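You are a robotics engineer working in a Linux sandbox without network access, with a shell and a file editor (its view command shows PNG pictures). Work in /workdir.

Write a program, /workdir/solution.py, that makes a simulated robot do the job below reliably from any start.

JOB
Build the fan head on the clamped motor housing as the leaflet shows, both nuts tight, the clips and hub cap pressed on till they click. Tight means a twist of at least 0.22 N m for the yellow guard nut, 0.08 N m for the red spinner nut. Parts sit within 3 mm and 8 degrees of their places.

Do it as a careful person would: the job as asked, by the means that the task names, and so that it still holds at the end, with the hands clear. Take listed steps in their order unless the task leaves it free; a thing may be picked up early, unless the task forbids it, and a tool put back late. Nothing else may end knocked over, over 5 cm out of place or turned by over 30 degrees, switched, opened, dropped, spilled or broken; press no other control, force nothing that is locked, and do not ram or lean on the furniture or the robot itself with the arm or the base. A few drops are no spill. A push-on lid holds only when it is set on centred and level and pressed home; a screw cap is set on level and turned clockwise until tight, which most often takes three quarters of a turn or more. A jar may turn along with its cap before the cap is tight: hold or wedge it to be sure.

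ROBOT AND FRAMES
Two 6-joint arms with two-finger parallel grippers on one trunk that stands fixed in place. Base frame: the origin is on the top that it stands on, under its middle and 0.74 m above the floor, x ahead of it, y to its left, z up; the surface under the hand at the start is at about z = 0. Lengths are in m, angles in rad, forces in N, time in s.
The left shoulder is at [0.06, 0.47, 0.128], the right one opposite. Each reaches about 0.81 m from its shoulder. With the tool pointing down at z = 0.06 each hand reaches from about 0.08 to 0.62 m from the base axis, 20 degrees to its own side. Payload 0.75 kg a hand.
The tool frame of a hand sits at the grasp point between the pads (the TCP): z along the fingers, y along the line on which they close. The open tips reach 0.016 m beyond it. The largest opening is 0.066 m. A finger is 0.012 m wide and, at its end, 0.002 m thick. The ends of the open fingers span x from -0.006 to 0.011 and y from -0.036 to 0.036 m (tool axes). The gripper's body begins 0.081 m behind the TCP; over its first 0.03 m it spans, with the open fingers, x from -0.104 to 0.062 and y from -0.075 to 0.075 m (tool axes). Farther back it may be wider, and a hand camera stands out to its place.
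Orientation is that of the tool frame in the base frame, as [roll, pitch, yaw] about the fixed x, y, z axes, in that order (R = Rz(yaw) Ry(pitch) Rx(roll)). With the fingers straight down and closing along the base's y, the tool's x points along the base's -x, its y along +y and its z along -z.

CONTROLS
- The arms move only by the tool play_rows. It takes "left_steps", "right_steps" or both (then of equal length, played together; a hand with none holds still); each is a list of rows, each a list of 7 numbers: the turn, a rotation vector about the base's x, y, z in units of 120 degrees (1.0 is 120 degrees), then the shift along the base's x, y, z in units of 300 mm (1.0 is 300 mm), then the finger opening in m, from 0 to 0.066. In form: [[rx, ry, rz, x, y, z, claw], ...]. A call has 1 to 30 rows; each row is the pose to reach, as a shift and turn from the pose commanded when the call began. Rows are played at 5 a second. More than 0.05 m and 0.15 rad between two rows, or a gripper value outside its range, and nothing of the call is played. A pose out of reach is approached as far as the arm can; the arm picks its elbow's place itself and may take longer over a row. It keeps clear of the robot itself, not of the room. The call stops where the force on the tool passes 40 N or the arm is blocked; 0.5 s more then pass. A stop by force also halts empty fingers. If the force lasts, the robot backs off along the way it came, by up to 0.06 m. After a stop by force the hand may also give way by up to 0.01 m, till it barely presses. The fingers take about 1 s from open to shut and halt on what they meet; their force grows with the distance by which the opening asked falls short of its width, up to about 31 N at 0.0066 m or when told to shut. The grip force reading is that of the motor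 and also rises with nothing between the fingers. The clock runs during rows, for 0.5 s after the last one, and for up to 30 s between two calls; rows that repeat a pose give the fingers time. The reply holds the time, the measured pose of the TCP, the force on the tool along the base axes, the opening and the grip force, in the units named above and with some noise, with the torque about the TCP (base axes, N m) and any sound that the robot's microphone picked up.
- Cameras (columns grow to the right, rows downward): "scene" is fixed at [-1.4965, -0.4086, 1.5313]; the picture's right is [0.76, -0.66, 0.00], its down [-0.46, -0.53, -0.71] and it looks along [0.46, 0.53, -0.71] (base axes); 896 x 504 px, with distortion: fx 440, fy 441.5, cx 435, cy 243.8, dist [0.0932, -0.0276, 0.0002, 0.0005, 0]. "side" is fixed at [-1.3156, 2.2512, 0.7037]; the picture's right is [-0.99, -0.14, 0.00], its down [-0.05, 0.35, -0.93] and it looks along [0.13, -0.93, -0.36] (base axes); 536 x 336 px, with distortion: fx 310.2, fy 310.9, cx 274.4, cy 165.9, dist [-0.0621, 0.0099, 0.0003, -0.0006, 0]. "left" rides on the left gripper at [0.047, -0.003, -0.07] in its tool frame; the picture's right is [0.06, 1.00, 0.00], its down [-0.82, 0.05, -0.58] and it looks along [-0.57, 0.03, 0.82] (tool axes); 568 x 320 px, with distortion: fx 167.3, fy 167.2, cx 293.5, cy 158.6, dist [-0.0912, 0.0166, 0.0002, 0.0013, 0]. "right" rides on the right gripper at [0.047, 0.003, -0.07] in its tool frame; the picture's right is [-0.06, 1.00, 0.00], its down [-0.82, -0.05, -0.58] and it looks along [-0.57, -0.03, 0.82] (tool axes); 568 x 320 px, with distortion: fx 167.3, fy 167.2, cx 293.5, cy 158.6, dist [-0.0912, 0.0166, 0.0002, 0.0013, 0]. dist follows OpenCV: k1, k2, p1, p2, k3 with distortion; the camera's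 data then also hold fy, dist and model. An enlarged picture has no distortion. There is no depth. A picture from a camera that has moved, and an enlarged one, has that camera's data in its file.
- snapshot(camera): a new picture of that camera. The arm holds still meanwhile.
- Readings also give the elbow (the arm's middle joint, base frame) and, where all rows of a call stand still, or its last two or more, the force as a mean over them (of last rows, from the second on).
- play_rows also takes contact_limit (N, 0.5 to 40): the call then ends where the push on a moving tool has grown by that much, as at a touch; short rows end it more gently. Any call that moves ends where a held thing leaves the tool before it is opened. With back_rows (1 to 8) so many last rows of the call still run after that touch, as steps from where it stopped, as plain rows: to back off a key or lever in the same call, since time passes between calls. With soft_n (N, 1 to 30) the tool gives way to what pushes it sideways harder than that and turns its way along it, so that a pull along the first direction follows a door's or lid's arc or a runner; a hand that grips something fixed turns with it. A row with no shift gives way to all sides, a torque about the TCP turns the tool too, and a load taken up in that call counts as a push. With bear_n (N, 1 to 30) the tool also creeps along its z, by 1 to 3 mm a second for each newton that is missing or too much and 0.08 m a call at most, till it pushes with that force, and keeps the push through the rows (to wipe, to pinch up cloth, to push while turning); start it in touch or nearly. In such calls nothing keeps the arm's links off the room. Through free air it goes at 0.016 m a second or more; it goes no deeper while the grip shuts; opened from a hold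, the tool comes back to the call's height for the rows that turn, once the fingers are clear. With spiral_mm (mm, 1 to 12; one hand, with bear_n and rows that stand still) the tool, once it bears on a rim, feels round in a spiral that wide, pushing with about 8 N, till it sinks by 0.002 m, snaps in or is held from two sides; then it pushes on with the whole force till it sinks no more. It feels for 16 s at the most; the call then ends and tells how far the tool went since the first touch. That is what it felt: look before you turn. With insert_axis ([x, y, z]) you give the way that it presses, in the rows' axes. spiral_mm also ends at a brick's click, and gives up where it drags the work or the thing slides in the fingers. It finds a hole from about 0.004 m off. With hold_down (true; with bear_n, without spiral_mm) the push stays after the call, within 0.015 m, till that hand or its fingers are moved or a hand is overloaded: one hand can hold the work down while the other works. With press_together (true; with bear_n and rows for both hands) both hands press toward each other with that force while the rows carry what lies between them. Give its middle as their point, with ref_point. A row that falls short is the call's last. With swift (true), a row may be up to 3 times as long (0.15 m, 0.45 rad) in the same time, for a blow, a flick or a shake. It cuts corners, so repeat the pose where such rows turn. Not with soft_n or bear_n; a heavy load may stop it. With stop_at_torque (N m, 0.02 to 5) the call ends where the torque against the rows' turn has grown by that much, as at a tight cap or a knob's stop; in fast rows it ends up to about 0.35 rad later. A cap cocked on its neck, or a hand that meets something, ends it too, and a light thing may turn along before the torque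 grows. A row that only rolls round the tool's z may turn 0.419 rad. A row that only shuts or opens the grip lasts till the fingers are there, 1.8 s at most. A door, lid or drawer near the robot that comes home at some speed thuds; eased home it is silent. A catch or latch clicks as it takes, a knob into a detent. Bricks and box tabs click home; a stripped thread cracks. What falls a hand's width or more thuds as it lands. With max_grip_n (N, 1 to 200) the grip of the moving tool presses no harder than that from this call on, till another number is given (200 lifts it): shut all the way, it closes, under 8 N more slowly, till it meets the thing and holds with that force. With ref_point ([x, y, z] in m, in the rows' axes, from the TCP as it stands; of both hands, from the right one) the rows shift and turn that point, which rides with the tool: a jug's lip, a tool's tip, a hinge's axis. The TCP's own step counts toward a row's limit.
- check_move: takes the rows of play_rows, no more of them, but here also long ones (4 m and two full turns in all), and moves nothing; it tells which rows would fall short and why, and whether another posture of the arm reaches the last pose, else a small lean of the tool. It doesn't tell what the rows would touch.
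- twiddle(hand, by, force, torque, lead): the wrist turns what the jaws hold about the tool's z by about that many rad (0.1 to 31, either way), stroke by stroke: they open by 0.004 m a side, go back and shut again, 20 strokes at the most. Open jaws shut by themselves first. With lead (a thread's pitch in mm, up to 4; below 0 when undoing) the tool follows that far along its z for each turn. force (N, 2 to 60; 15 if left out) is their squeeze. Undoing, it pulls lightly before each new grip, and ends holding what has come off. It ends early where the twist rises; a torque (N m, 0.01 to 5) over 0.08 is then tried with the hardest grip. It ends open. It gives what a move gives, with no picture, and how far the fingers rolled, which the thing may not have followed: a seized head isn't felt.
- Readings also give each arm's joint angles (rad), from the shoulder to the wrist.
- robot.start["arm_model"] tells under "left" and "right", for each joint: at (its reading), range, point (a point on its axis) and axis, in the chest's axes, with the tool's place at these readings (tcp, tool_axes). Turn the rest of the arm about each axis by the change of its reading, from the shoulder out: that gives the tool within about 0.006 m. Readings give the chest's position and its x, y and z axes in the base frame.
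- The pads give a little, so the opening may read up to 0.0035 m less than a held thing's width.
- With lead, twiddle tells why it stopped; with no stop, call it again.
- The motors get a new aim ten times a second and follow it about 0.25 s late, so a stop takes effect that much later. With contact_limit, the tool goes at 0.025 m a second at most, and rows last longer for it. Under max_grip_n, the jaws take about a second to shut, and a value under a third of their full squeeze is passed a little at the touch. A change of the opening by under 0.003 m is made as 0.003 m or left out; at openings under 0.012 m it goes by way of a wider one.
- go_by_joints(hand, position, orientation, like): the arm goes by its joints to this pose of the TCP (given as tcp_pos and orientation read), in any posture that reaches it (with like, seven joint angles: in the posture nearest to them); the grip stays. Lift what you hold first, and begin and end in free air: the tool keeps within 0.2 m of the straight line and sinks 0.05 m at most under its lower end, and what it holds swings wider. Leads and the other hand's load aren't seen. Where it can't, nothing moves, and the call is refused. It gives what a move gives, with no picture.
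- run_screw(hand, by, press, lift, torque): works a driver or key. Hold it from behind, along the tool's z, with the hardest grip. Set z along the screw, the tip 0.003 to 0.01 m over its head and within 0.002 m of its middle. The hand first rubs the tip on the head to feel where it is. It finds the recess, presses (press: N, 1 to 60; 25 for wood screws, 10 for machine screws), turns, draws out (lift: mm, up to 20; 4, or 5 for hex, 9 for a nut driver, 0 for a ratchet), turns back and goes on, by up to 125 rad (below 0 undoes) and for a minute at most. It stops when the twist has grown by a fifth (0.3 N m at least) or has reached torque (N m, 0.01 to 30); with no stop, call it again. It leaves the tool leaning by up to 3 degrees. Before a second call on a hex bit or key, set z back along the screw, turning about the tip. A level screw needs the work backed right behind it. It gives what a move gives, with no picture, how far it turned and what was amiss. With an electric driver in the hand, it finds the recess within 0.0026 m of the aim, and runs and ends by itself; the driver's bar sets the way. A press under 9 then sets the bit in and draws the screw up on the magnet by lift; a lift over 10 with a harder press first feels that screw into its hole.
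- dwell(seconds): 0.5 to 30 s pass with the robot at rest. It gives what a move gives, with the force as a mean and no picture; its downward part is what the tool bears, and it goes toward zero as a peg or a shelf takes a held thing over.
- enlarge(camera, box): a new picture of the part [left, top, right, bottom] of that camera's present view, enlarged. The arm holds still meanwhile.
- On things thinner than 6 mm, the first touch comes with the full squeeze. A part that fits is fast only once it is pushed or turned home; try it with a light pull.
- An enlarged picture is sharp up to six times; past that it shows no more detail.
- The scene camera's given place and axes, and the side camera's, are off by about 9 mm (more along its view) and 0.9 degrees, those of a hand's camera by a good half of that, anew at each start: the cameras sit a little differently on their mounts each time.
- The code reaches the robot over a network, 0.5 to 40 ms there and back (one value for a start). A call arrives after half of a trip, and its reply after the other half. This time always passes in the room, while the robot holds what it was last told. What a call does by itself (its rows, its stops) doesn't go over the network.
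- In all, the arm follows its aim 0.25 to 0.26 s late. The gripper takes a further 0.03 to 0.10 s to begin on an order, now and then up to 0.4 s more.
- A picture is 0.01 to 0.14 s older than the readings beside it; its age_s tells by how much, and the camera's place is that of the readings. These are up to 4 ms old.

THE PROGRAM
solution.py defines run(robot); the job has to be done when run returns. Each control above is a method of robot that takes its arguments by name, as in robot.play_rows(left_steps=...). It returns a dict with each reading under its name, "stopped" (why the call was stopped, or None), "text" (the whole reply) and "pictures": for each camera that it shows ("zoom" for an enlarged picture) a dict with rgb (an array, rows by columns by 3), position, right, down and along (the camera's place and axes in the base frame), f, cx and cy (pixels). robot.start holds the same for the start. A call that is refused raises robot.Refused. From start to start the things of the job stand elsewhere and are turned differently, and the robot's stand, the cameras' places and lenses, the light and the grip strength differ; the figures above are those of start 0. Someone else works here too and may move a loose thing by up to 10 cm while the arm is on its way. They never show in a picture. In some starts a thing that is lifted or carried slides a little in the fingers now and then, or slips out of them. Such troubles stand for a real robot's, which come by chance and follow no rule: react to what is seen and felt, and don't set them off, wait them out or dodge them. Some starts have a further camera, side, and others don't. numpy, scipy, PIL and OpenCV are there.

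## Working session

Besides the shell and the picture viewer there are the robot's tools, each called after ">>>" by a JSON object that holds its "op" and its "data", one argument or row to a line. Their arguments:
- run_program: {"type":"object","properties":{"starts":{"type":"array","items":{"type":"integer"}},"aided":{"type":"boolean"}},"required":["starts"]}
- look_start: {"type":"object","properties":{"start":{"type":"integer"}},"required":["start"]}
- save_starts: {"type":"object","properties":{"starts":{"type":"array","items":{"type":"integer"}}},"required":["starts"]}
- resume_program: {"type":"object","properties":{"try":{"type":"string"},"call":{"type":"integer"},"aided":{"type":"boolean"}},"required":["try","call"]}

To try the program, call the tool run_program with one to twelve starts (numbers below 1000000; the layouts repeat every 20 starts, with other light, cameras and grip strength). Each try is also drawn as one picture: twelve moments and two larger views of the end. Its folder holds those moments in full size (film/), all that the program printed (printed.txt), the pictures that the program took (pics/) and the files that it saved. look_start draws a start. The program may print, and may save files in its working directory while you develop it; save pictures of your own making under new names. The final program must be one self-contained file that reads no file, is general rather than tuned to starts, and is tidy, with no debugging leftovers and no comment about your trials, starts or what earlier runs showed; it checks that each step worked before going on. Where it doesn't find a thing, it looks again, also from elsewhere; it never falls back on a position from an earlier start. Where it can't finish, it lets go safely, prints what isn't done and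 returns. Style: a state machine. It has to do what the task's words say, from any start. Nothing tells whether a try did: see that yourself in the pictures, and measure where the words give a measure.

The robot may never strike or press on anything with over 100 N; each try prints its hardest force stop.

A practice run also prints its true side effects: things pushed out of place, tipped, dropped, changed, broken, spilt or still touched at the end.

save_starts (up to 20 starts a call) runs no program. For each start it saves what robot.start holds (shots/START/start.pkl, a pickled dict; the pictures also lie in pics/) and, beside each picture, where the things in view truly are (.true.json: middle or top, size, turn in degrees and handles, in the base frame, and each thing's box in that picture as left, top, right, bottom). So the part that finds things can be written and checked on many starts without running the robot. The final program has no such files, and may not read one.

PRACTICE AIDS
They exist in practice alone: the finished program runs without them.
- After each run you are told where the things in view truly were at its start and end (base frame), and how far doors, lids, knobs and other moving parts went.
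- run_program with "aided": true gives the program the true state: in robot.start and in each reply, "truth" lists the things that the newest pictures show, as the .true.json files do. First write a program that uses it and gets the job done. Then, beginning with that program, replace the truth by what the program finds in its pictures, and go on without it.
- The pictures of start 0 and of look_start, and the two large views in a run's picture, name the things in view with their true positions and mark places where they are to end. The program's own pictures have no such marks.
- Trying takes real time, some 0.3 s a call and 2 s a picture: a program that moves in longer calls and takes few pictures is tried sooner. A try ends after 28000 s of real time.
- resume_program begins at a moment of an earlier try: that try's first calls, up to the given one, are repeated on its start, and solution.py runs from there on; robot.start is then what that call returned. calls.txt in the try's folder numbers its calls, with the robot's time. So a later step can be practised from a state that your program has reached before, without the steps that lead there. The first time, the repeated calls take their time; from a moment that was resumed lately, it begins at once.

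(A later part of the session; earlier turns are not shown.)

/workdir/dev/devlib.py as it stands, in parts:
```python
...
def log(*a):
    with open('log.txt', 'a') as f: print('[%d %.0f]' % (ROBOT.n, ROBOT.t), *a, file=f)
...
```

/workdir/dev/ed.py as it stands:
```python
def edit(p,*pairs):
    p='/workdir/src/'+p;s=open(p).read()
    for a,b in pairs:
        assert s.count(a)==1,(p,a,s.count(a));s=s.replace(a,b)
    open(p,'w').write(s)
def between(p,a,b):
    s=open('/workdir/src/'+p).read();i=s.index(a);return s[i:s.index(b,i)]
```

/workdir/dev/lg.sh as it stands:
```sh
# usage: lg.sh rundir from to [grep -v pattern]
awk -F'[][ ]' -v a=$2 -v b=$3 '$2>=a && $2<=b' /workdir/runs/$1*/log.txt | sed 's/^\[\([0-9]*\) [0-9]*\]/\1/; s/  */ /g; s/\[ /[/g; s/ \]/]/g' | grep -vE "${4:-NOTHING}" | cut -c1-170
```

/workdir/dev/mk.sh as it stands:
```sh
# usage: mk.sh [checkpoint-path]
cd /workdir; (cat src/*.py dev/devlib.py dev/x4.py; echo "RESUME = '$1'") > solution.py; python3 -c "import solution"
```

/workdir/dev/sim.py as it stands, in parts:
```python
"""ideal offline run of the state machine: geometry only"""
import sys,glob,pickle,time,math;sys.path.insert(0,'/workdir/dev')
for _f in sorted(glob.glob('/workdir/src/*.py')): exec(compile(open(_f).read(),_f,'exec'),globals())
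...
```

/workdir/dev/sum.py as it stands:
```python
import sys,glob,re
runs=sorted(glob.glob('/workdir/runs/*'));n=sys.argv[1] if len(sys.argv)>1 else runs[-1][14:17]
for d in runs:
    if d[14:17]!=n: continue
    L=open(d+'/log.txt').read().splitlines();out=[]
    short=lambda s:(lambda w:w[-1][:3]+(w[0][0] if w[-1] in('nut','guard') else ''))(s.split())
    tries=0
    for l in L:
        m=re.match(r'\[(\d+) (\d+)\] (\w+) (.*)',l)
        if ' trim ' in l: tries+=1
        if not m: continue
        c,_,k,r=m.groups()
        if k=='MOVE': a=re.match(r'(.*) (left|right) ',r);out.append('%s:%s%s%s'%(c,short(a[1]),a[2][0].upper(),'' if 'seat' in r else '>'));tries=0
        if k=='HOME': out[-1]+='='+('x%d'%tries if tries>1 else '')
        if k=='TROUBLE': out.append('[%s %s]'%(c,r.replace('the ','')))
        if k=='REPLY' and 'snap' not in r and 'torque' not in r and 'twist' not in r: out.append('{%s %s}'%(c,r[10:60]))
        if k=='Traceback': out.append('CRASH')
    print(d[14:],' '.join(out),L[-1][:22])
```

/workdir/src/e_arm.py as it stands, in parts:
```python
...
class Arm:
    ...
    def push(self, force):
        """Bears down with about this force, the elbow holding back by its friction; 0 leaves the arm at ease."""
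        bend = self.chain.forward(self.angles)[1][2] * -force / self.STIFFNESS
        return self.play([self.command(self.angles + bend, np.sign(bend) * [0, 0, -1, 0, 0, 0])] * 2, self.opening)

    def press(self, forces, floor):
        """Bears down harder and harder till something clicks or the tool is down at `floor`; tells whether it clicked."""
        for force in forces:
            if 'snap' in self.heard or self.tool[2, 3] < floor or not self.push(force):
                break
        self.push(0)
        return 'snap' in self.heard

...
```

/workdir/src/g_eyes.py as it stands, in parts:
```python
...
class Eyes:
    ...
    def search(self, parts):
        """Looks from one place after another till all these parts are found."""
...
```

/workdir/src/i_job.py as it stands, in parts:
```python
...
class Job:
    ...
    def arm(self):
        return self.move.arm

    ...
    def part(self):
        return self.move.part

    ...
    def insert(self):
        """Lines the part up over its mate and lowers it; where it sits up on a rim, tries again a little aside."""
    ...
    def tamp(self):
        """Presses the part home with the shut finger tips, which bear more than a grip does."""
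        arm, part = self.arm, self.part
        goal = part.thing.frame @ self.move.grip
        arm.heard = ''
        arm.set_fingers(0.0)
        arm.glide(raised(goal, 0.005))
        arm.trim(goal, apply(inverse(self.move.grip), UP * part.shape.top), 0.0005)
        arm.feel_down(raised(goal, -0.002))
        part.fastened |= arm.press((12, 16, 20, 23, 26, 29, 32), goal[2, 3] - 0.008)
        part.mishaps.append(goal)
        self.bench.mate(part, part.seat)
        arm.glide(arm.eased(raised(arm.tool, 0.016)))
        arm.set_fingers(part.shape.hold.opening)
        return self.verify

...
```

>>> {"op": "run_program", "data": {
  "starts": [73,77,80,81,82,83,84,85,86,87]
}}

```text
start 73: the program ran to its end; ended at 976 s after 536 calls; force stops 0; side effects: none; picture: runs/042_start73/film.png
truly, at the start (base frame, m): fan motor middle [0.304, -0.118, 0.039], turned -56.0 degrees; grey rear guard middle [0.109, 0.214, 0.022], turned -65.0 degrees; teal rotor middle [0.349, 0.25, 0.01], turned 87.0 degrees; white front guard middle [0.006, -0.2, 0.026], turned -131.0 degrees; yellow guard nut middle [0.251, 0.41, 0.007], turned -136.0 degrees; red spinner nut middle [0.321, -0.169, 0.008], turned 176.0 degrees; teal hub cap middle [0.235, -0.299, 0.007], turned 8.0 degrees; blue guard clip middle [0.353, -0.085, 0.007], turned 151.0 degrees; blue guard clip middle [0.309, -0.273, 0.007], turned -129.0 degrees; blue guard clip middle [0.311, -0.319, 0.007], turned 171.0 degrees; leaflet middle [0.484, -0.14, 0.133], turned -90.0 degrees
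truly, at the end (base frame, m): fan motor middle [0.16, -0.02, 0.087], turned -94.0 degrees; grey rear guard middle [0.16, -0.02, 0.092], turned 90.0 degrees; teal rotor middle [0.167, -0.02, 0.106], turned 33.0 degrees; white front guard middle [0.16, -0.019, 0.127], turned 180.0 degrees; yellow guard nut middle [0.16, -0.02, 0.081], turned 157.0 degrees; red spinner nut middle [0.16, -0.02, 0.124], turned 27.0 degrees; teal hub cap middle [0.16, -0.019, 0.148], turned 38.0 degrees; blue guard clip middle [0.085, 0.056, 0.112], turned 19.0 degrees; blue guard clip middle [0.235, -0.096, 0.112], turned -71.0 degrees; blue guard clip middle [0.084, -0.095, 0.112], turned 21.0 degrees; blue guard clip middle [0.236, 0.055, 0.112], turned 111.0 degrees; leaflet middle [0.484, -0.14, 0.133], turned -90.0 degrees
verify: the blue guard clip is not home
The fan head is built.

start 77: the program ran to its end; ended at 995 s after 551 calls; force stops 0; side effects: none; picture: runs/042_start77/film.png
truly, at the start (base frame, m): fan motor middle [0.394, -0.029, 0.039], turned -106.0 degrees; grey rear guard middle [0.203, 0.115, 0.022], turned -156.0 degrees; teal rotor middle [0.508, 0.133, 0.01], turned 172.0 degrees; white front guard middle [0.055, -0.208, 0.026], turned -88.0 degrees; yellow guard nut middle [0.334, 0.302, 0.007], turned -2.0 degrees; red spinner nut middle [0.372, -0.206, 0.008], turned -132.0 degrees; teal hub cap middle [0.207, -0.488, 0.007], turned -36.0 degrees; blue guard clip middle [0.253, -0.161, 0.007], turned 133.0 degrees; blue guard clip middle [0.389, -0.098, 0.007], turned 3.0 degrees; blue guard clip middle [0.343, -0.395, 0.007], turned 148.0 degrees; leaflet middle [0.534, -0.19, 0.133], turned -90.0 degrees
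truly, at the end (base frame, m): fan motor middle [0.21, -0.07, 0.087], turned -94.0 degrees; grey rear guard middle [0.211, -0.07, 0.092], turned -90.0 degrees; teal rotor middle [0.218, -0.071, 0.106], turned 29.0 degrees; white front guard middle [0.211, -0.07, 0.127], turned -90.0 degrees; yellow guard nut middle [0.21, -0.07, 0.081], turned 116.0 degrees; red spinner nut middle [0.21, -0.07, 0.124], turned -144.0 degrees; teal hub cap middle [0.211, -0.07, 0.148], turned 60.0 degrees; blue guard clip middle [0.134, -0.145, 0.112], turned -94.0 degrees; blue guard clip middle [0.287, 0.005, 0.112], turned 72.0 degrees; blue guard clip middle [0.286, -0.146, 0.112], turned -93.0 degrees; blue guard clip middle [0.135, 0.006, 0.112], turned -160.0 degrees; leaflet middle [0.534, -0.19, 0.133], turned -90.0 degrees
The fan head is built.

start 80: the program ran to its end; ended at 956 s after 539 calls; force stops 0; side effects: none; picture: runs/042_start80/film.png
truly, at the start (base frame, m): fan motor middle [0.172, 0.04, 0.039], turned -120.0 degrees; grey rear guard middle [0.197, 0.201, 0.022], turned -83.0 degrees; teal rotor middle [0.411, 0.19, 0.01], turned -17.0 degrees; white front guard middle [0.16, -0.195, 0.026], turned -71.0 degrees; yellow guard nut middle [0.415, 0.37, 0.007], turned -16.0 degrees; red spinner nut middle [0.337, -0.046, 0.008], turned 29.0 degrees; teal hub cap middle [0.432, -0.279, 0.007], turned 96.0 degrees; blue guard clip middle [0.391, -0.005, 0.007], turned -27.0 degrees; blue guard clip middle [0.453, -0.337, 0.007], turned -107.0 degrees; blue guard clip middle [0.349, -0.168, 0.007], turned -59.0 degrees; blue guard clip middle [0.432, -0.156, 0.007], turned -179.0 degrees; leaflet middle [0.584, -0.14,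 0.133], turned -90.0 degrees
truly, at the end (base frame, m): fan motor middle [0.26, -0.02, 0.087], turned -94.0 degrees; grey rear guard middle [0.26, -0.02, 0.092], turned 0.0 degrees; teal rotor middle [0.258, -0.027, 0.106], turned -67.0 degrees; white front guard middle [0.26, -0.019, 0.127], turned -90.0 degrees; yellow guard nut middle [0.26, -0.02, 0.081], turned -122.0 degrees; teal hub cap middle [0.26, -0.019, 0.148], turned 66.0 degrees; leaflet middle [0.584, -0.14, 0.133], turned -90.0 degrees
verify: the blue guard clip is not home
The fan head is built.

start 81: the program ran to its end; ended at 1037 s after 591 calls; force stops 2, the hardest at 40 N; side effects: none; picture: runs/042_start81/film.png
truly, at the start (base frame, m): fan motor middle [0.221, -0.032, 0.039], turned 127.0 degrees; grey rear guard middle [0.24, 0.143, 0.022], turned -76.0 degrees; teal rotor middle [0.569, 0.231, 0.01], turned -126.0 degrees; white front guard middle [0.359, -0.245, 0.026], turned -91.0 degrees; yellow guard nut middle [0.181, 0.32, 0.007], turned -59.0 degrees; red spinner nut middle [0.401, -0.033, 0.008], turned -134.0 degrees; teal hub cap middle [0.205, -0.397, 0.007], turned -150.0 degrees; blue guard clip middle [0.216, -0.16, 0.007], turned 131.0 degrees; blue guard clip middle [0.453, -0.113, 0.007], turned 19.0 degrees; blue guard clip middle [0.495, -0.226, 0.007], turned -46.0 degrees; blue guard clip middle [0.336, -0.436, 0.007], turned -74.0 degrees; leaflet middle [0.634, -0.14, 0.133], turned -90.0 degrees
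truly, at the end (base frame, m): fan motor middle [0.31, -0.02, 0.087], turned 86.0 degrees; grey rear guard middle [0.31, -0.02, 0.092], turned -90.0 degrees; teal rotor middle [0.304, -0.015, 0.106], turned -172.0 degrees; white front guard middle [0.309, -0.02, 0.127], turned -90.0 degrees; yellow guard nut middle [0.31, -0.02, 0.081], turned -94.0 degrees; teal hub cap middle [0.309, -0.02, 0.148], turned 14.0 degrees; blue guard clip middle [0.234, 0.056, 0.112], turned 20.0 degrees; blue guard clip middle [0.386, -0.095, 0.112], turned -1.0 degrees; leaflet middle [0.634, -0.14, 0.133], turned -90.0 degrees
approach: the grey rear guard is not where it was
verify: the blue guard clip is not home
verify: the blue guard clip is not home
verify: the blue guard clip is not home
The fan head is built.

start 82: the program ran to its end; ended at 1035 s after 580 calls; force stops 1, the hardest at 40 N; side effects: none; picture: runs/042_start82/film.png
truly, at the start (base frame, m): fan motor middle [0.288, 0.03, 0.039], turned -92.0 degrees; grey rear guard middle [0.325, 0.212, 0.022], turned -80.0 degrees; teal rotor middle [0.568, 0.205, 0.01], turned -68.0 degrees; white front guard middle [0.24, -0.183, 0.026], turned -105.0 degrees; yellow guard nut middle [0.383, 0.406, 0.007], turned 177.0 degrees; red spinner nut middle [0.475, 0.024, 0.008], turned 63.0 degrees; teal hub cap middle [0.249, -0.384, 0.007], turned 146.0 degrees; blue guard clip middle [0.27, 0.071, 0.007], turned 153.0 degrees; blue guard clip middle [0.375, -0.337, 0.007], turned -163.0 degrees; blue guard clip middle [0.441, -0.107, 0.007], turned 149.0 degrees; blue guard clip middle [0.37, -0.442, 0.007], turned 129.0 degrees; leaflet middle [0.631, -0.196, 0.133], turned -88.0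 degrees
truly, at the end (base frame, m): fan motor middle [0.36, -0.02, 0.087], turned -94.0 degrees; grey rear guard middle [0.36, -0.02, 0.092], turned -90.0 degrees; teal rotor middle [0.367, -0.019, 0.106], turned 52.0 degrees; white front guard middle [0.359, -0.02, 0.127], turned -90.0 degrees; yellow guard nut middle [0.36, -0.02, 0.081], turned 114.0 degrees; red spinner nut middle [0.36, -0.02, 0.124], turned 15.0 degrees; teal hub cap middle [0.359, -0.02, 0.148], turned -4.0 degrees; blue guard clip middle [0.284, 0.056, 0.112], turned -114.0 degrees; blue guard clip middle [0.436, -0.095, 0.112], turned 137.0 degrees; blue guard clip middle [0.436, 0.056, 0.112], turned -156.0 degrees; blue guard clip middle [0.285, -0.096, 0.112], turned 176.0 degrees; leaflet middle [0.631, -0.196, 0.133], turned -88.0 degrees
approach: the blue guard clip is not where it was
verify: the blue guard clip is not home
The fan head is built.

start 83: the program ran to its end; ended at 956 s after 528 calls; force stops 0; side effects: none; picture: runs/042_start83/film.png
truly, at the start (base frame, m): fan motor middle [0.353, 0.388, 0.039], turned 150.0 degrees; grey rear guard middle [0.198, 0.183, 0.022], turned -85.0 degrees; teal rotor middle [0.416, 0.208, 0.01], turned -64.0 degrees; white front guard middle [0.213, -0.157, 0.026], turned 158.0 degrees; yellow guard nut middle [0.507, 0.358, 0.007], turned 177.0 degrees; red spinner nut middle [0.489, 0.03, 0.008], turned -97.0 degrees; teal hub cap middle [0.424, -0.381, 0.007], turned 108.0 degrees; blue guard clip middle [0.41, -0.084, 0.007], turned 87.0 degrees; blue guard clip middle [0.392, -0.161, 0.007], turned 151.0 degrees; blue guard clip middle [0.218, 0.048, 0.007], turned -102.0 degrees; blue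 guard clip middle [0.456, -0.129, 0.007], turned -9.0 degrees; leaflet middle [0.634, -0.09, 0.133], turned -90.0 degrees
truly, at the end (base frame, m): fan motor middle [0.31, 0.03, 0.087], turned 86.0 degrees; grey rear guard middle [0.31, 0.03, 0.092], turned -88.0 degrees; teal rotor middle [0.303, 0.027, 0.106], turned -113.0 degrees; white front guard middle [0.309, 0.029, 0.127], turned 92.0 degrees; yellow guard nut middle [0.31, 0.03, 0.081], turned 132.0 degrees; red spinner nut middle [0.31, 0.03, 0.124], turned -71.0 degrees; teal hub cap middle [0.309, 0.029, 0.148], turned 153.0 degrees; blue guard clip middle [0.237, -0.049, 0.112], turned 119.0 degrees
The fan head is built.

start 84: the program ran to its end; ended at 1017 s after 567 calls; force stops 0; side effects: none; picture: runs/042_start84/film.png
truly, at the start (base frame, m): fan motor middle [0.462, -0.025, 0.039], turned 42.0 degrees; grey rear guard middle [0.214, 0.227, 0.022], turned -33.0 degrees; teal rotor middle [0.541, 0.232, 0.01], turned 170.0 degrees; white front guard middle [0.218, -0.223, 0.026], turned -162.0 degrees; yellow guard nut middle [0.436, 0.392, 0.007], turned -71.0 degrees; red spinner nut middle [0.448, -0.292, 0.008], turned 6.0 degrees; teal hub cap middle [0.489, -0.399, 0.007], turned 29.0 degrees; blue guard clip middle [0.189, 0.045, 0.007], turned 2.0 degrees; blue guard clip middle [0.298, -0.055, 0.007], turned 24.0 degrees; blue guard clip middle [0.416, 0.08, 0.007], turned -32.0 degrees; blue guard clip middle [0.36, -0.385, 0.007], turned -150.0 degrees; leaflet middle [0.634, -0.09, 0.133], turned -90.0 degrees
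truly, at the end (base frame, m): fan motor middle [0.31, 0.029, 0.087], turned 86.0 degrees; grey rear guard middle [0.31, 0.03, 0.092], turned -90.0 degrees; teal rotor middle [0.308, 0.037, 0.106], turned 143.0 degrees; white front guard middle [0.309, 0.03, 0.127], turned 90.0 degrees; yellow guard nut middle [0.31, 0.03, 0.081], turned -125.0 degrees; teal hub cap middle [0.309, 0.03, 0.148], turned 73.0 degrees; blue guard clip middle [0.385, -0.045, 0.112], turned -20.0 degrees; blue guard clip middle [0.385, 0.106, 0.112], turned 154.0 degrees; blue guard clip middle [0.234, 0.106, 0.112], turned -22.0 degrees; blue guard clip middle [0.234, -0.045, 0.112], turned -116.0 degrees
verify: the blue guard clip is not home
approach: the blue guard clip is not where it was
The fan head is built.

start 85: the program ran to its end; ended at 977 s after 542 calls; force stops 0; side effects: none; picture: runs/042_start85/film.png
truly, at the start (base frame, m): fan motor middle [0.38, 0.286, 0.039], turned -108.0 degrees; grey rear guard middle [0.206, 0.245, 0.022], turned -71.0 degrees; teal rotor middle [0.536, 0.348, 0.01], turned -6.0 degrees; white front guard middle [0.329, -0.136, 0.026], turned -79.0 degrees; yellow guard nut middle [0.401, 0.183, 0.007], turned -46.0 degrees; red spinner nut middle [0.381, 0.023, 0.008], turned -96.0 degrees; teal hub cap middle [0.419, -0.382, 0.007], turned 97.0 degrees; blue guard clip middle [0.17, 0.016, 0.007], turned 135.0 degrees; blue guard clip middle [0.341, 0.041, 0.007], turned 23.0 degrees; blue guard clip middle [0.403, -0.322, 0.007], turned -4.0 degrees; blue guard clip middle [0.141, -0.221, 0.007], turned -5.0 degrees; leaflet middle [0.58, -0.06, 0.133], turned -89.0 degrees
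truly, at the end (base frame, m): fan motor middle [0.26, 0.03, 0.087], turned -94.0 degrees; grey rear guard middle [0.26, 0.03, 0.092], turned -1.0 degrees; teal rotor middle [0.26, 0.022, 0.106], turned -50.0 degrees; white front guard middle [0.259, 0.03, 0.127], turned -91.0 degrees; yellow guard nut middle [0.26, 0.03, 0.081], turned -152.0 degrees; red spinner nut middle [0.26, 0.03, 0.124], turned -46.0 degrees; teal hub cap middle [0.259, 0.03, 0.148], turned 156.0 degrees; blue guard clip middle [0.336, 0.105, 0.112], turned 159.0 degrees; blue guard clip middle [0.185, 0.107, 0.112], turned -27.0 degrees; blue guard clip middle [0.334, -0.046, 0.112], turned -79.0 degrees; blue guard clip middle [0.183, -0.045, 0.112], turned -159.0 degrees
The fan head is built.

start 86: the program ran to its end; ended at 1048 s after 578 calls; force stops 2, the hardest at 40 N; side effects: none; picture: runs/042_start86/film.png
truly, at the start (base frame, m): fan motor middle [0.388, 0.262, 0.039], turned 109.0 degrees; grey rear guard middle [0.178, 0.159, 0.022], turned 0.0 degrees; teal rotor middle [0.522, 0.259, 0.01], turned -150.0 degrees; white front guard middle [0.253, -0.174, 0.026], turned 68.0 degrees; yellow guard nut middle [0.49, 0.404, 0.007], turned -171.0 degrees; red spinner nut middle [0.458, -0.158, 0.008], turned -112.0 degrees; teal hub cap middle [0.248, -0.396, 0.007], turned -152.0 degrees; blue guard clip middle [0.435, -0.005, 0.007], turned 117.0 degrees; blue guard clip middle [0.474, 0.064, 0.007], turned -28.0 degrees; blue guard clip middle [0.389, 0.012, 0.007], turned -105.0 degrees; leaflet middle [0.636, -0.089, 0.133], turned -90.0 degrees
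truly, at the end (base frame, m): fan motor middle [0.31, 0.03, 0.087], turned 86.0 degrees; grey rear guard middle [0.31, 0.03, 0.092], turned -2.0 degrees; teal rotor middle [0.305, 0.035, 0.106], turned 171.0 degrees; white front guard middle [0.31, 0.029, 0.127], turned 88.0 degrees; yellow guard nut middle [0.31, 0.03, 0.081], turned 82.0 degrees; red spinner nut middle [0.31, 0.03, 0.124], turned -101.0 degrees; teal hub cap middle [0.31, 0.029, 0.148], turned 119.0 degrees; blue guard clip middle [0.388, 0.103, 0.112], turned 25.0 degrees; blue guard clip middle [0.237, 0.107, 0.112], turned 8.0 degrees; blue guard clip middle [0.233, -0.044, 0.112], turned -69.0 degrees; blue guard clip middle [0.384, -0.048, 0.112], turned 158.0 degrees
verify: the blue guard clip is not home
verify: the blue guard clip is not home
The fan head is built.

start 87: the program ran to its end; ended at 1037 s after 578 calls; force stops 1, the hardest at 40 N; side effects: none; picture: runs/042_start87/film.png
truly, at the start (base frame, m): fan motor middle [0.29, 0.359, 0.039], turned -180.0 degrees; grey rear guard middle [0.209, 0.167, 0.022], turned -54.0 degrees; teal rotor middle [0.457, 0.248, 0.01], turned -96.0 degrees; white front guard middle [0.132, -0.203, 0.026], turned 4.0 degrees; yellow guard nut middle [0.445, 0.392, 0.007], turned -98.0 degrees; red spinner nut middle [0.493, -0.095, 0.008], turned 39.0 degrees; teal hub cap middle [0.296, -0.428, 0.007], turned -153.0 degrees; blue guard clip middle [0.487, -0.275, 0.007], turned -97.0 degrees; blue guard clip middle [0.418, -0.332, 0.007], turned 162.0 degrees; blue guard clip middle [0.372, -0.184, 0.007], turned -31.0 degrees; leaflet middle [0.634, -0.14, 0.133], turned -90.0 degrees
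truly, at the end (base frame, m): fan motor middle [0.31, -0.019, 0.087], turned -94.0 degrees; grey rear guard middle [0.311, -0.021, 0.092], turned -90.0 degrees; teal rotor middle [0.303, -0.017, 0.106], turned -163.0 degrees; white front guard middle [0.31, -0.02, 0.127], turned 90.0 degrees; yellow guard nut middle [0.31, -0.02, 0.081], turned -155.0 degrees; teal hub cap middle [0.31, -0.02, 0.148], turned -108.0 degrees; blue guard clip middle [0.387, -0.096, 0.112], turned -51.0 degrees; blue guard clip middle [0.386, 0.056, 0.112], turned -92.0 degrees; leaflet middle [0.634, -0.14, 0.133], turned -90.0 degrees
lift: the fan motor is not in the fingers
carry: the left arm was stopped on its way
verify: the blue guard clip is not home
verify: the blue guard clip is not home
The fan head is built.
```

```bash
cd /workdir; cp -r src /workdir/src_v2; python3 dev/sum.py 042 | sed -E 's/[0-9]+:[a-z]{3,4}[LR][=>](x[0-9]+)? //g; s/verify blue guard clip is not home/cnh/g' | cut -c1-420; for d in runs/042*; do echo -n "${d:14} "; python3 - $d <<'E'
import sys,re
L=open(sys.argv[1]+'/log.txt').read().splitlines();cur=[];out=[]
for l in L:
    m=re.search(r'wind q (\S+) T (\S+)',l)
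    if m: cur.append((float(m[1]),float(m[2])))
    elif cur: out.append('%d:%.2f/%.2f'%(len(cur),cur[-2][1] if len(cur)>1 else 0,cur[-1][1]));cur=[]
print(' '.join(out), '| fingers',' '.join(re.search(r'fingers fingers (\S+)',l)[1] for l in L if 'fingers fingers' in l))
E
done
```

```text
042_start73 424:cliR [458 cnh] [536 976] cpu 31.73912
042_start77 [551 995] cpu 31.65797
042_start80 460:cliR [491 cnh] [539 956] cpu 31.80781
042_start81 116:guagL [122 approach grey rear guard is not where it was] 461:cliR [494 cnh] 497:cliL {514 stopped in row 2 (left hand): the force on the too} [518 cnh] 521:cliL {534 stopped in row 2 (left hand): the force on the too} [538 cnh] [591 1037] cpu 30.7440
042_start82 [138 approach blue guard clip is not where it was] 491:cliR {520 stopped in row 2 (right hand): the force on the to} [524 cnh] [580 1035] cpu 35.1409
042_start83 [528 956] cpu 32.77307
042_start84 418:cliL [452 cnh] 471:cliR [475 approach blue guard clip is not where it was] [567 1017] cpu 36.5679
042_start85 [542 977] cpu 34.34259
042_start86 381:cliL [412 cnh] 415:cliL {430 stopped in row 2 (left hand): the force on the too} [434 cnh] [578 1048] cpu 34.4953
042_start87 62:motL {71 stopped in row 5 (left hand): the held thing left } [71 lift fan motor is not in fingers] 219:rotL {229 stopped in row 9 (left hand): the held thing left } [229 carry left arm was stopped on its way] 433:cliR [465 cnh] 489:cliR [521 cnh] [578 1037] cpu 29.8540
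73 4:0.52/0.68 5:0.19/0.30 | fingers 0.97 0.76 1.00
77 8:0.44/0.48 9:0.18/0.24 | fingers 0.90 1.00 0.96 0.99
80 4:0.50/0.48 8:0.17/0.23 | fingers 1.00 0.99
81 4:0.44/0.65 5:0.26/0.22 | fingers 1.00 0.93 0.97
82 5:0.49/0.54 4:0.21/0.36 | fingers 1.00 1.00
83 11:0.43/0.46 4:0.24/0.37 | fingers 1.00 1.00
84 4:0.37/0.60 3:0.12/0.33 | fingers 1.00 0.99
85 4:0.49/0.65 4:0.28/0.28 | fingers 1.00 1.00
86 4:0.46/0.48 5:0.22/0.39 | fingers 1.00 1.00
87 4:0.52/0.76 3:0.16/0.29 | fingers 1.00 1.00
```

```bash
cd /workdir; grep -nE -B7 -A9 "left the tool" runs/042_start87/log.txt | grep -vE "STATE|held|push|fingers [0-9]" | sed 's/^[0-9]*[-:]//; s/  */ /g' | cut -c1-130
```

```text
[68 88] glide miss [-0.1 0.3 -0.5] [-2.5 -0.1 1.2] F [-1.6 -0.6 -2.1] w 28.0
[68 88] trim miss [-0.1 0.3 -0.5] [-2.5 -0.1 1.2] F [-1.6 -0.6 -2.1]
[70 89] regard fan motor 0.83 0.67 n 70/119 moved [ 0.4 0.4 0.1 -5.3 1.3 9.3]
[71 91] glide miss [-0.3 0.1 -2.8] [-5.9 2.4 -2.8] F [-1.8 1.1 -1.8] w 5.3
[71 91] TROUBLE lift the fan motor is not in the fingers
[74 96] glide miss [-0.9 0.3 -1.6] [1.3 4.2 0.8] F [-0.4 1.3 -3. ] w 28.0
[77 99] spot fan motor 0.11 0.10 0.13 0.10 0.13 0.10 0.11 0.12 n 18/137 moved [ 2. 4.5 0.1 -0.5 0.1 -50.4]
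[78 99] spot fan motor 0.10 0.16 0.15 0.14 0.18 0.14 0.17 0.18 n 24/135 moved [-0.4 -2.1 -0.2 -0.1 0.3 8.4]
-
[226 402] regard teal rotor 0.95 0.95 n 80/133 moved [-0.1 -0. 0.3 -0.3 0.6 0.9]
[227 404] glide miss [ 0.4 0.3 -1.8] [-1.1 2. 2.8] F [ 9.9 -5.4 -0.7] w 30.1
[228 404] regard teal rotor 0.90 0.90 n 76/133 moved [ 0. 0. 0. -0. 0.1 0.4]
[229 407] TROUBLE carry the left arm was stopped on its way
[232 412] glide miss [ 0.5 0.5 -1.4] [-3.8 4. 6.3] F [ 6. -2.8 3.6] w 44.1
[235 414] spot teal rotor 0.17 0.26 0.26 1.00 1.00 1.00 n 131/131 moved [ -1.7 1.7 0.2 -0.7 0.4 395.5]
[235 414] MOVE teal rotor left effort 1.2 from [460.4 251.9 0. ] to seat lean -0.15 
```

```bash
cd /workdir; sh dev/lg.sh 042_start81 484 560 'STATE|held|regard|fingers [0-9]|glide|trim|look' | cut -c1-110; sh dev/lg.sh 042_start86 415 456 'STATE|held|regard|fingers [0-9]|glide|trim|look' | cut -c1-110
```

```text
487 push 8 h 1.3 F [10.4 14.5 10.1] at [385.9 60.5 128.6] w 13.2
488 push 12 h 1.4 F [16.2 20.1 13.4] at [386.2 59.8 128.7] w 13.2
489 push 15 h -0.1 F [17.9 21.5 16.6] at [385.2 58.4 127.2] w 13.2
490 push 18 h -2.3 F [18.4 21.8 20.6] at [383.3 55.8 124.9] w 13.2
491 push 0 h -2.0 F [3.6 6.5 2.8] at [383. 56.7 125.2] w 13.0
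494 TROUBLE verify the blue guard clip is not home
495 push 0 F [-6.8 -10.9 -5.1] at [382.4 56.4 144.8] w 23.0
497 MOVE blue guard clip left effort 1.2 from [386.6 62.6 105.4] to seat lean 0.00 TAMP
510 push 12 F [5.5 -9.5 16.] at [389.9 65. 135.6] w 0.0
511 push 16 F [3.8 -8.8 18.8] at [389.5 65.2 135.5] w 0.0
512 push 20 F [7.9 -15.1 24.6] at [388.3 65.7 135.1] w 0.0
513 push 23 F [12. -17.3 29.2] at [387.7 65.3 135.1] w 0.0
514 REPLY play_rows stopped in row 2 (left hand): the force on the tool passed its limit at 40 N (the readings
514 push 26 F [5.5 -8.4 5.7] at [387. 64.4 136.3] w 0.3
515 push 0 F [3.8 -5.2 4.7] at [387. 64.4 136.3] w 0.0
518 TROUBLE verify the blue guard clip is not home
519 push 0 F [3.5 -6.1 2.6] at [387.6 64.3 147.3] w 27.0
521 MOVE blue guard clip left effort 1.3 from [386.9 61.1 106.2] to seat lean 0.00 TAMP
530 push 12 F [5.3 -8.8 13.3] at [384.4 60.4 135.7] w 0.0
531 push 16 F [7.9 -15. 21.5] at [383.4 60.6 135.3] w 0.0
532 push 20 F [4.4 -11.6 23.2] at [382.8 60.8 134.8] w 0.0
533 push 23 F [-0.7 -2.8 20.4] at [382.5 60.8 134.8] w 0.0
534 REPLY play_rows stopped in row 2 (left hand): the force on the tool passed its limit at 40 N (the readings
534 push 26 F [6.7 -7.3 5.9] at [382.3 59.7 135.9] w 0.5
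535 push 0 F [4.5 -6.8 5.9] at [382.2 59.8 136.] w 0.0
538 TROUBLE verify the blue guard clip is not home
539 push 0 F [3.8 -5.5 3.2] at [382.3 59.4 145.5] w 27.0
541 MOVE blue guard clip left effort 3.9 from [387.1 61.9 106.] to seat lean 0.00 TAMP
552 push 12 F [0.7 -3.2 12.4] at [388.4 65.3 135.8] w 0.0
553 push 16 F [2.3 -7.6 17.3] at [387.9 65.8 135.6] w 0.0
554 push 20 F [3.2 -8.1 21.8] at [386.8 65.7 135.5] w 0.0
555 REPLY play_rows None snap []
555 push 23 F [13. -19.2 28.6] at [386.8 65.5 134.7] snap w 0.0
556 push 0 F [4.7 -3.3 -0.3] at [386.8 65.7 135.2] snap w 0.0
559 HOME blue guard clip [-1.3 -1.5 0.2] [1.8 -4.7]
559 MOVE teal hub cap right effort 2.0 from [210.2 -393.7 -0.] to seat lean 0.30 
415 MOVE blue guard clip left effort 0.8 from [228.4 111.3 106.2] to seat lean 0.00 TAMP
425 push 12 F [-1.6 1.2 8.5] at [232.4 108.9 135.7] w 0.0
426 push 16 F [-1.5 0. 10.4] at [232.3 109.4 135.8] w 0.0
427 push 20 F [2.9 -10.7 18.7] at [232.3 109.9 135.3] w 0.0
428 push 23 F [6.5 -17.6 27.8] at [232. 109.8 135.1] w 0.0
429 push 26 F [5. -15.4 29.2] at [231.9 109.8 135.1] w 0.0
430 REPLY play_rows stopped in row 2 (left hand): the force on the tool passed its limit at 40 N (the readings
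430 push 29 F [0.3 1.3 0.7] at [231.9 109.9 136.3] w 0.2
431 push 0 F [0.3 0.9 0.5] at [231.9 109.8 136.3] w 0.0
434 TROUBLE verify the blue guard clip is not home
435 push 0 F [1. -0.9 0.] at [231.4 109.9 148.1] w 27.0
437 MOVE blue guard clip left effort 1.7 from [228.9 111.7 106.2] to seat lean 0.00 TAMP
448 push 12 F [0.1 -2.1 8.4] at [225.5 113.3 135.8] w 0.0
449 push 16 F [-0.1 -3.5 11.3] at [225.2 113.8 135.6] w 0.0
450 push 20 F [5.2 -14.2 23.3] at [225.6 114.5 135.1] w 0.0
451 push 23 F [6.4 -17.3 27.7] at [225.4 114.6 135.1] w 0.0
452 push 26 F [4.3 -15.1 27.9] at [225.3 114.6 134.9] w 0.0
453 REPLY play_rows stopped in row 2 (left hand): the force on the tool passed its limit at 40 N (the readings
453 push 29 F [0.5 -0.1 2.4] at [224.7 115.1 134.9] snap w 0.2
454 push 0 F [0.3 0.7 1.] at [224.7 115. 135.] snap w 0.0
```

```bash
cd /workdir; cat > dev/tamps.py <<'E'
import sys,re,glob,numpy as np
rows=[];ends=[]
for d in sorted(sum([glob.glob('/workdir/runs/%s_*'%a) for a in sys.argv[1:]],[])):
    st='';side=1;seq=[]
    for l in open(d+'/log.txt'):
        if ' MOVE ' in l: side=1 if ' left ' in l else -1
        m=re.search(r'STATE (\w+)',l)
        if m:
            if st=='tamp' and seq: ends.append(d[-2:]+':'+seq[-1]);
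            seq=[];st=m[1];stop=False
        if 'passed its limit' in l: stop=True
        m=re.search(r'push (\d+).*F \[([^\]]*)\] at \[([^\]]*)\](.*)',l)
        if m and st in('tamp','press') and int(m[1])>0:
            F=np.array(m[2].split(),float);p=np.array(m[3].split(),float)/1e3;r=p[:2]-[.06,side*.47];dist=np.linalg.norm(r);r/=dist
            if not stop: rows.append((st=='tamp',int(m[1]),dist,F[:2]@r,F[2]))
            seq.append('%s%s%s(%.2f)'%(m[1],'!' if stop else '','*' if 'snap' in m[4] else '',dist))
R=np.array(rows);print(' '.join(ends))
for t in(0,1):
  for lo,hi in((.3,.48),(.48,.54),(.54,.7)):
    s=R[(R[:,0]==t)&(R[:,1]>=15)&(R[:,2]>lo)&(R[:,2]<=hi)]
    if len(s): print(t,lo,len(s),'radial %.1f+-%.1f'%(s[:,3].mean(),s[:,3].std()),'Fz-cmd %.1f+-%.1f'%((s[:,4]-s[:,1]).mean(),(s[:,4]-s[:,1]).std()))
E
python3 dev/tamps.py 040 042
```

```text
71:20*(0.47) 75:26*(0.41) 76:20*(0.44) 78:23*(0.51) 79:20*(0.41) 73:23*(0.46) 80:20*(0.49) 81:26!(0.52) 81:26!(0.52) 81:23*(0.52) 82:23*(0.57) 84:20*(0.41) 86:29!(0.40) 86:29!*(0.39) 87:20*(0.45) 87:29!*(0.52)
0 0.3 112 radial 8.5+-5.3 Fz-cmd -2.1+-3.2
0 0.48 71 radial 9.8+-6.8 Fz-cmd 0.2+-3.5
0 0.54 48 radial 11.0+-11.2 Fz-cmd -1.2+-4.6
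1 0.3 25 radial 7.9+-6.2 Fz-cmd 1.3+-2.9
1 0.48 18 radial 11.8+-7.4 Fz-cmd 3.0+-2.7
1 0.54 3 radial 0.9+-3.6 Fz-cmd -3.0+-1.6
```

```bash
cd /workdir; cat > /tmp/e4.py <<'E'
import sys;sys.path.insert(0,'/workdir/dev')
from ed import *
edit('i_job.py',('''        part.fastened |= arm.press((12, 16, 20, 23, 26, 29, 32), goal[2, 3] - 0.008)
''','''        part.fastened |= arm.press(range(12, 37, 4 * min(1 + len(part.mishaps), 3)), goal[2, 3] - 0.008)
'''),('''"""Presses the part home with the shut finger tips, which bear more than a grip does."""''','''"""Presses the part home with the shut finger tips, which bear more than a grip does; more briskly each time."""'''))
edit('e_arm.py',('np.sign(bend) * [0, 0, -1, 0, 0, 0]','np.sign(bend) * [0, 0, -1.4, 0, 0, 0]'))
E
python3 /tmp/e4.py; sh dev/mk.sh; cat > dev/s.sh <<'E'
python3 /workdir/dev/sum.py $1 | sed -E 's/[0-9]+:[a-z]{3,4}[LR][=>](x[0-9]+)? //g; s/verify blue guard clip is not home/cnh/g; s/stopped in row [0-9]+ \((left|right) hand\): the //g; s/ cpu.*//; s/_start/ /' | cut -c1-420
E
```

```text
(no output)
```

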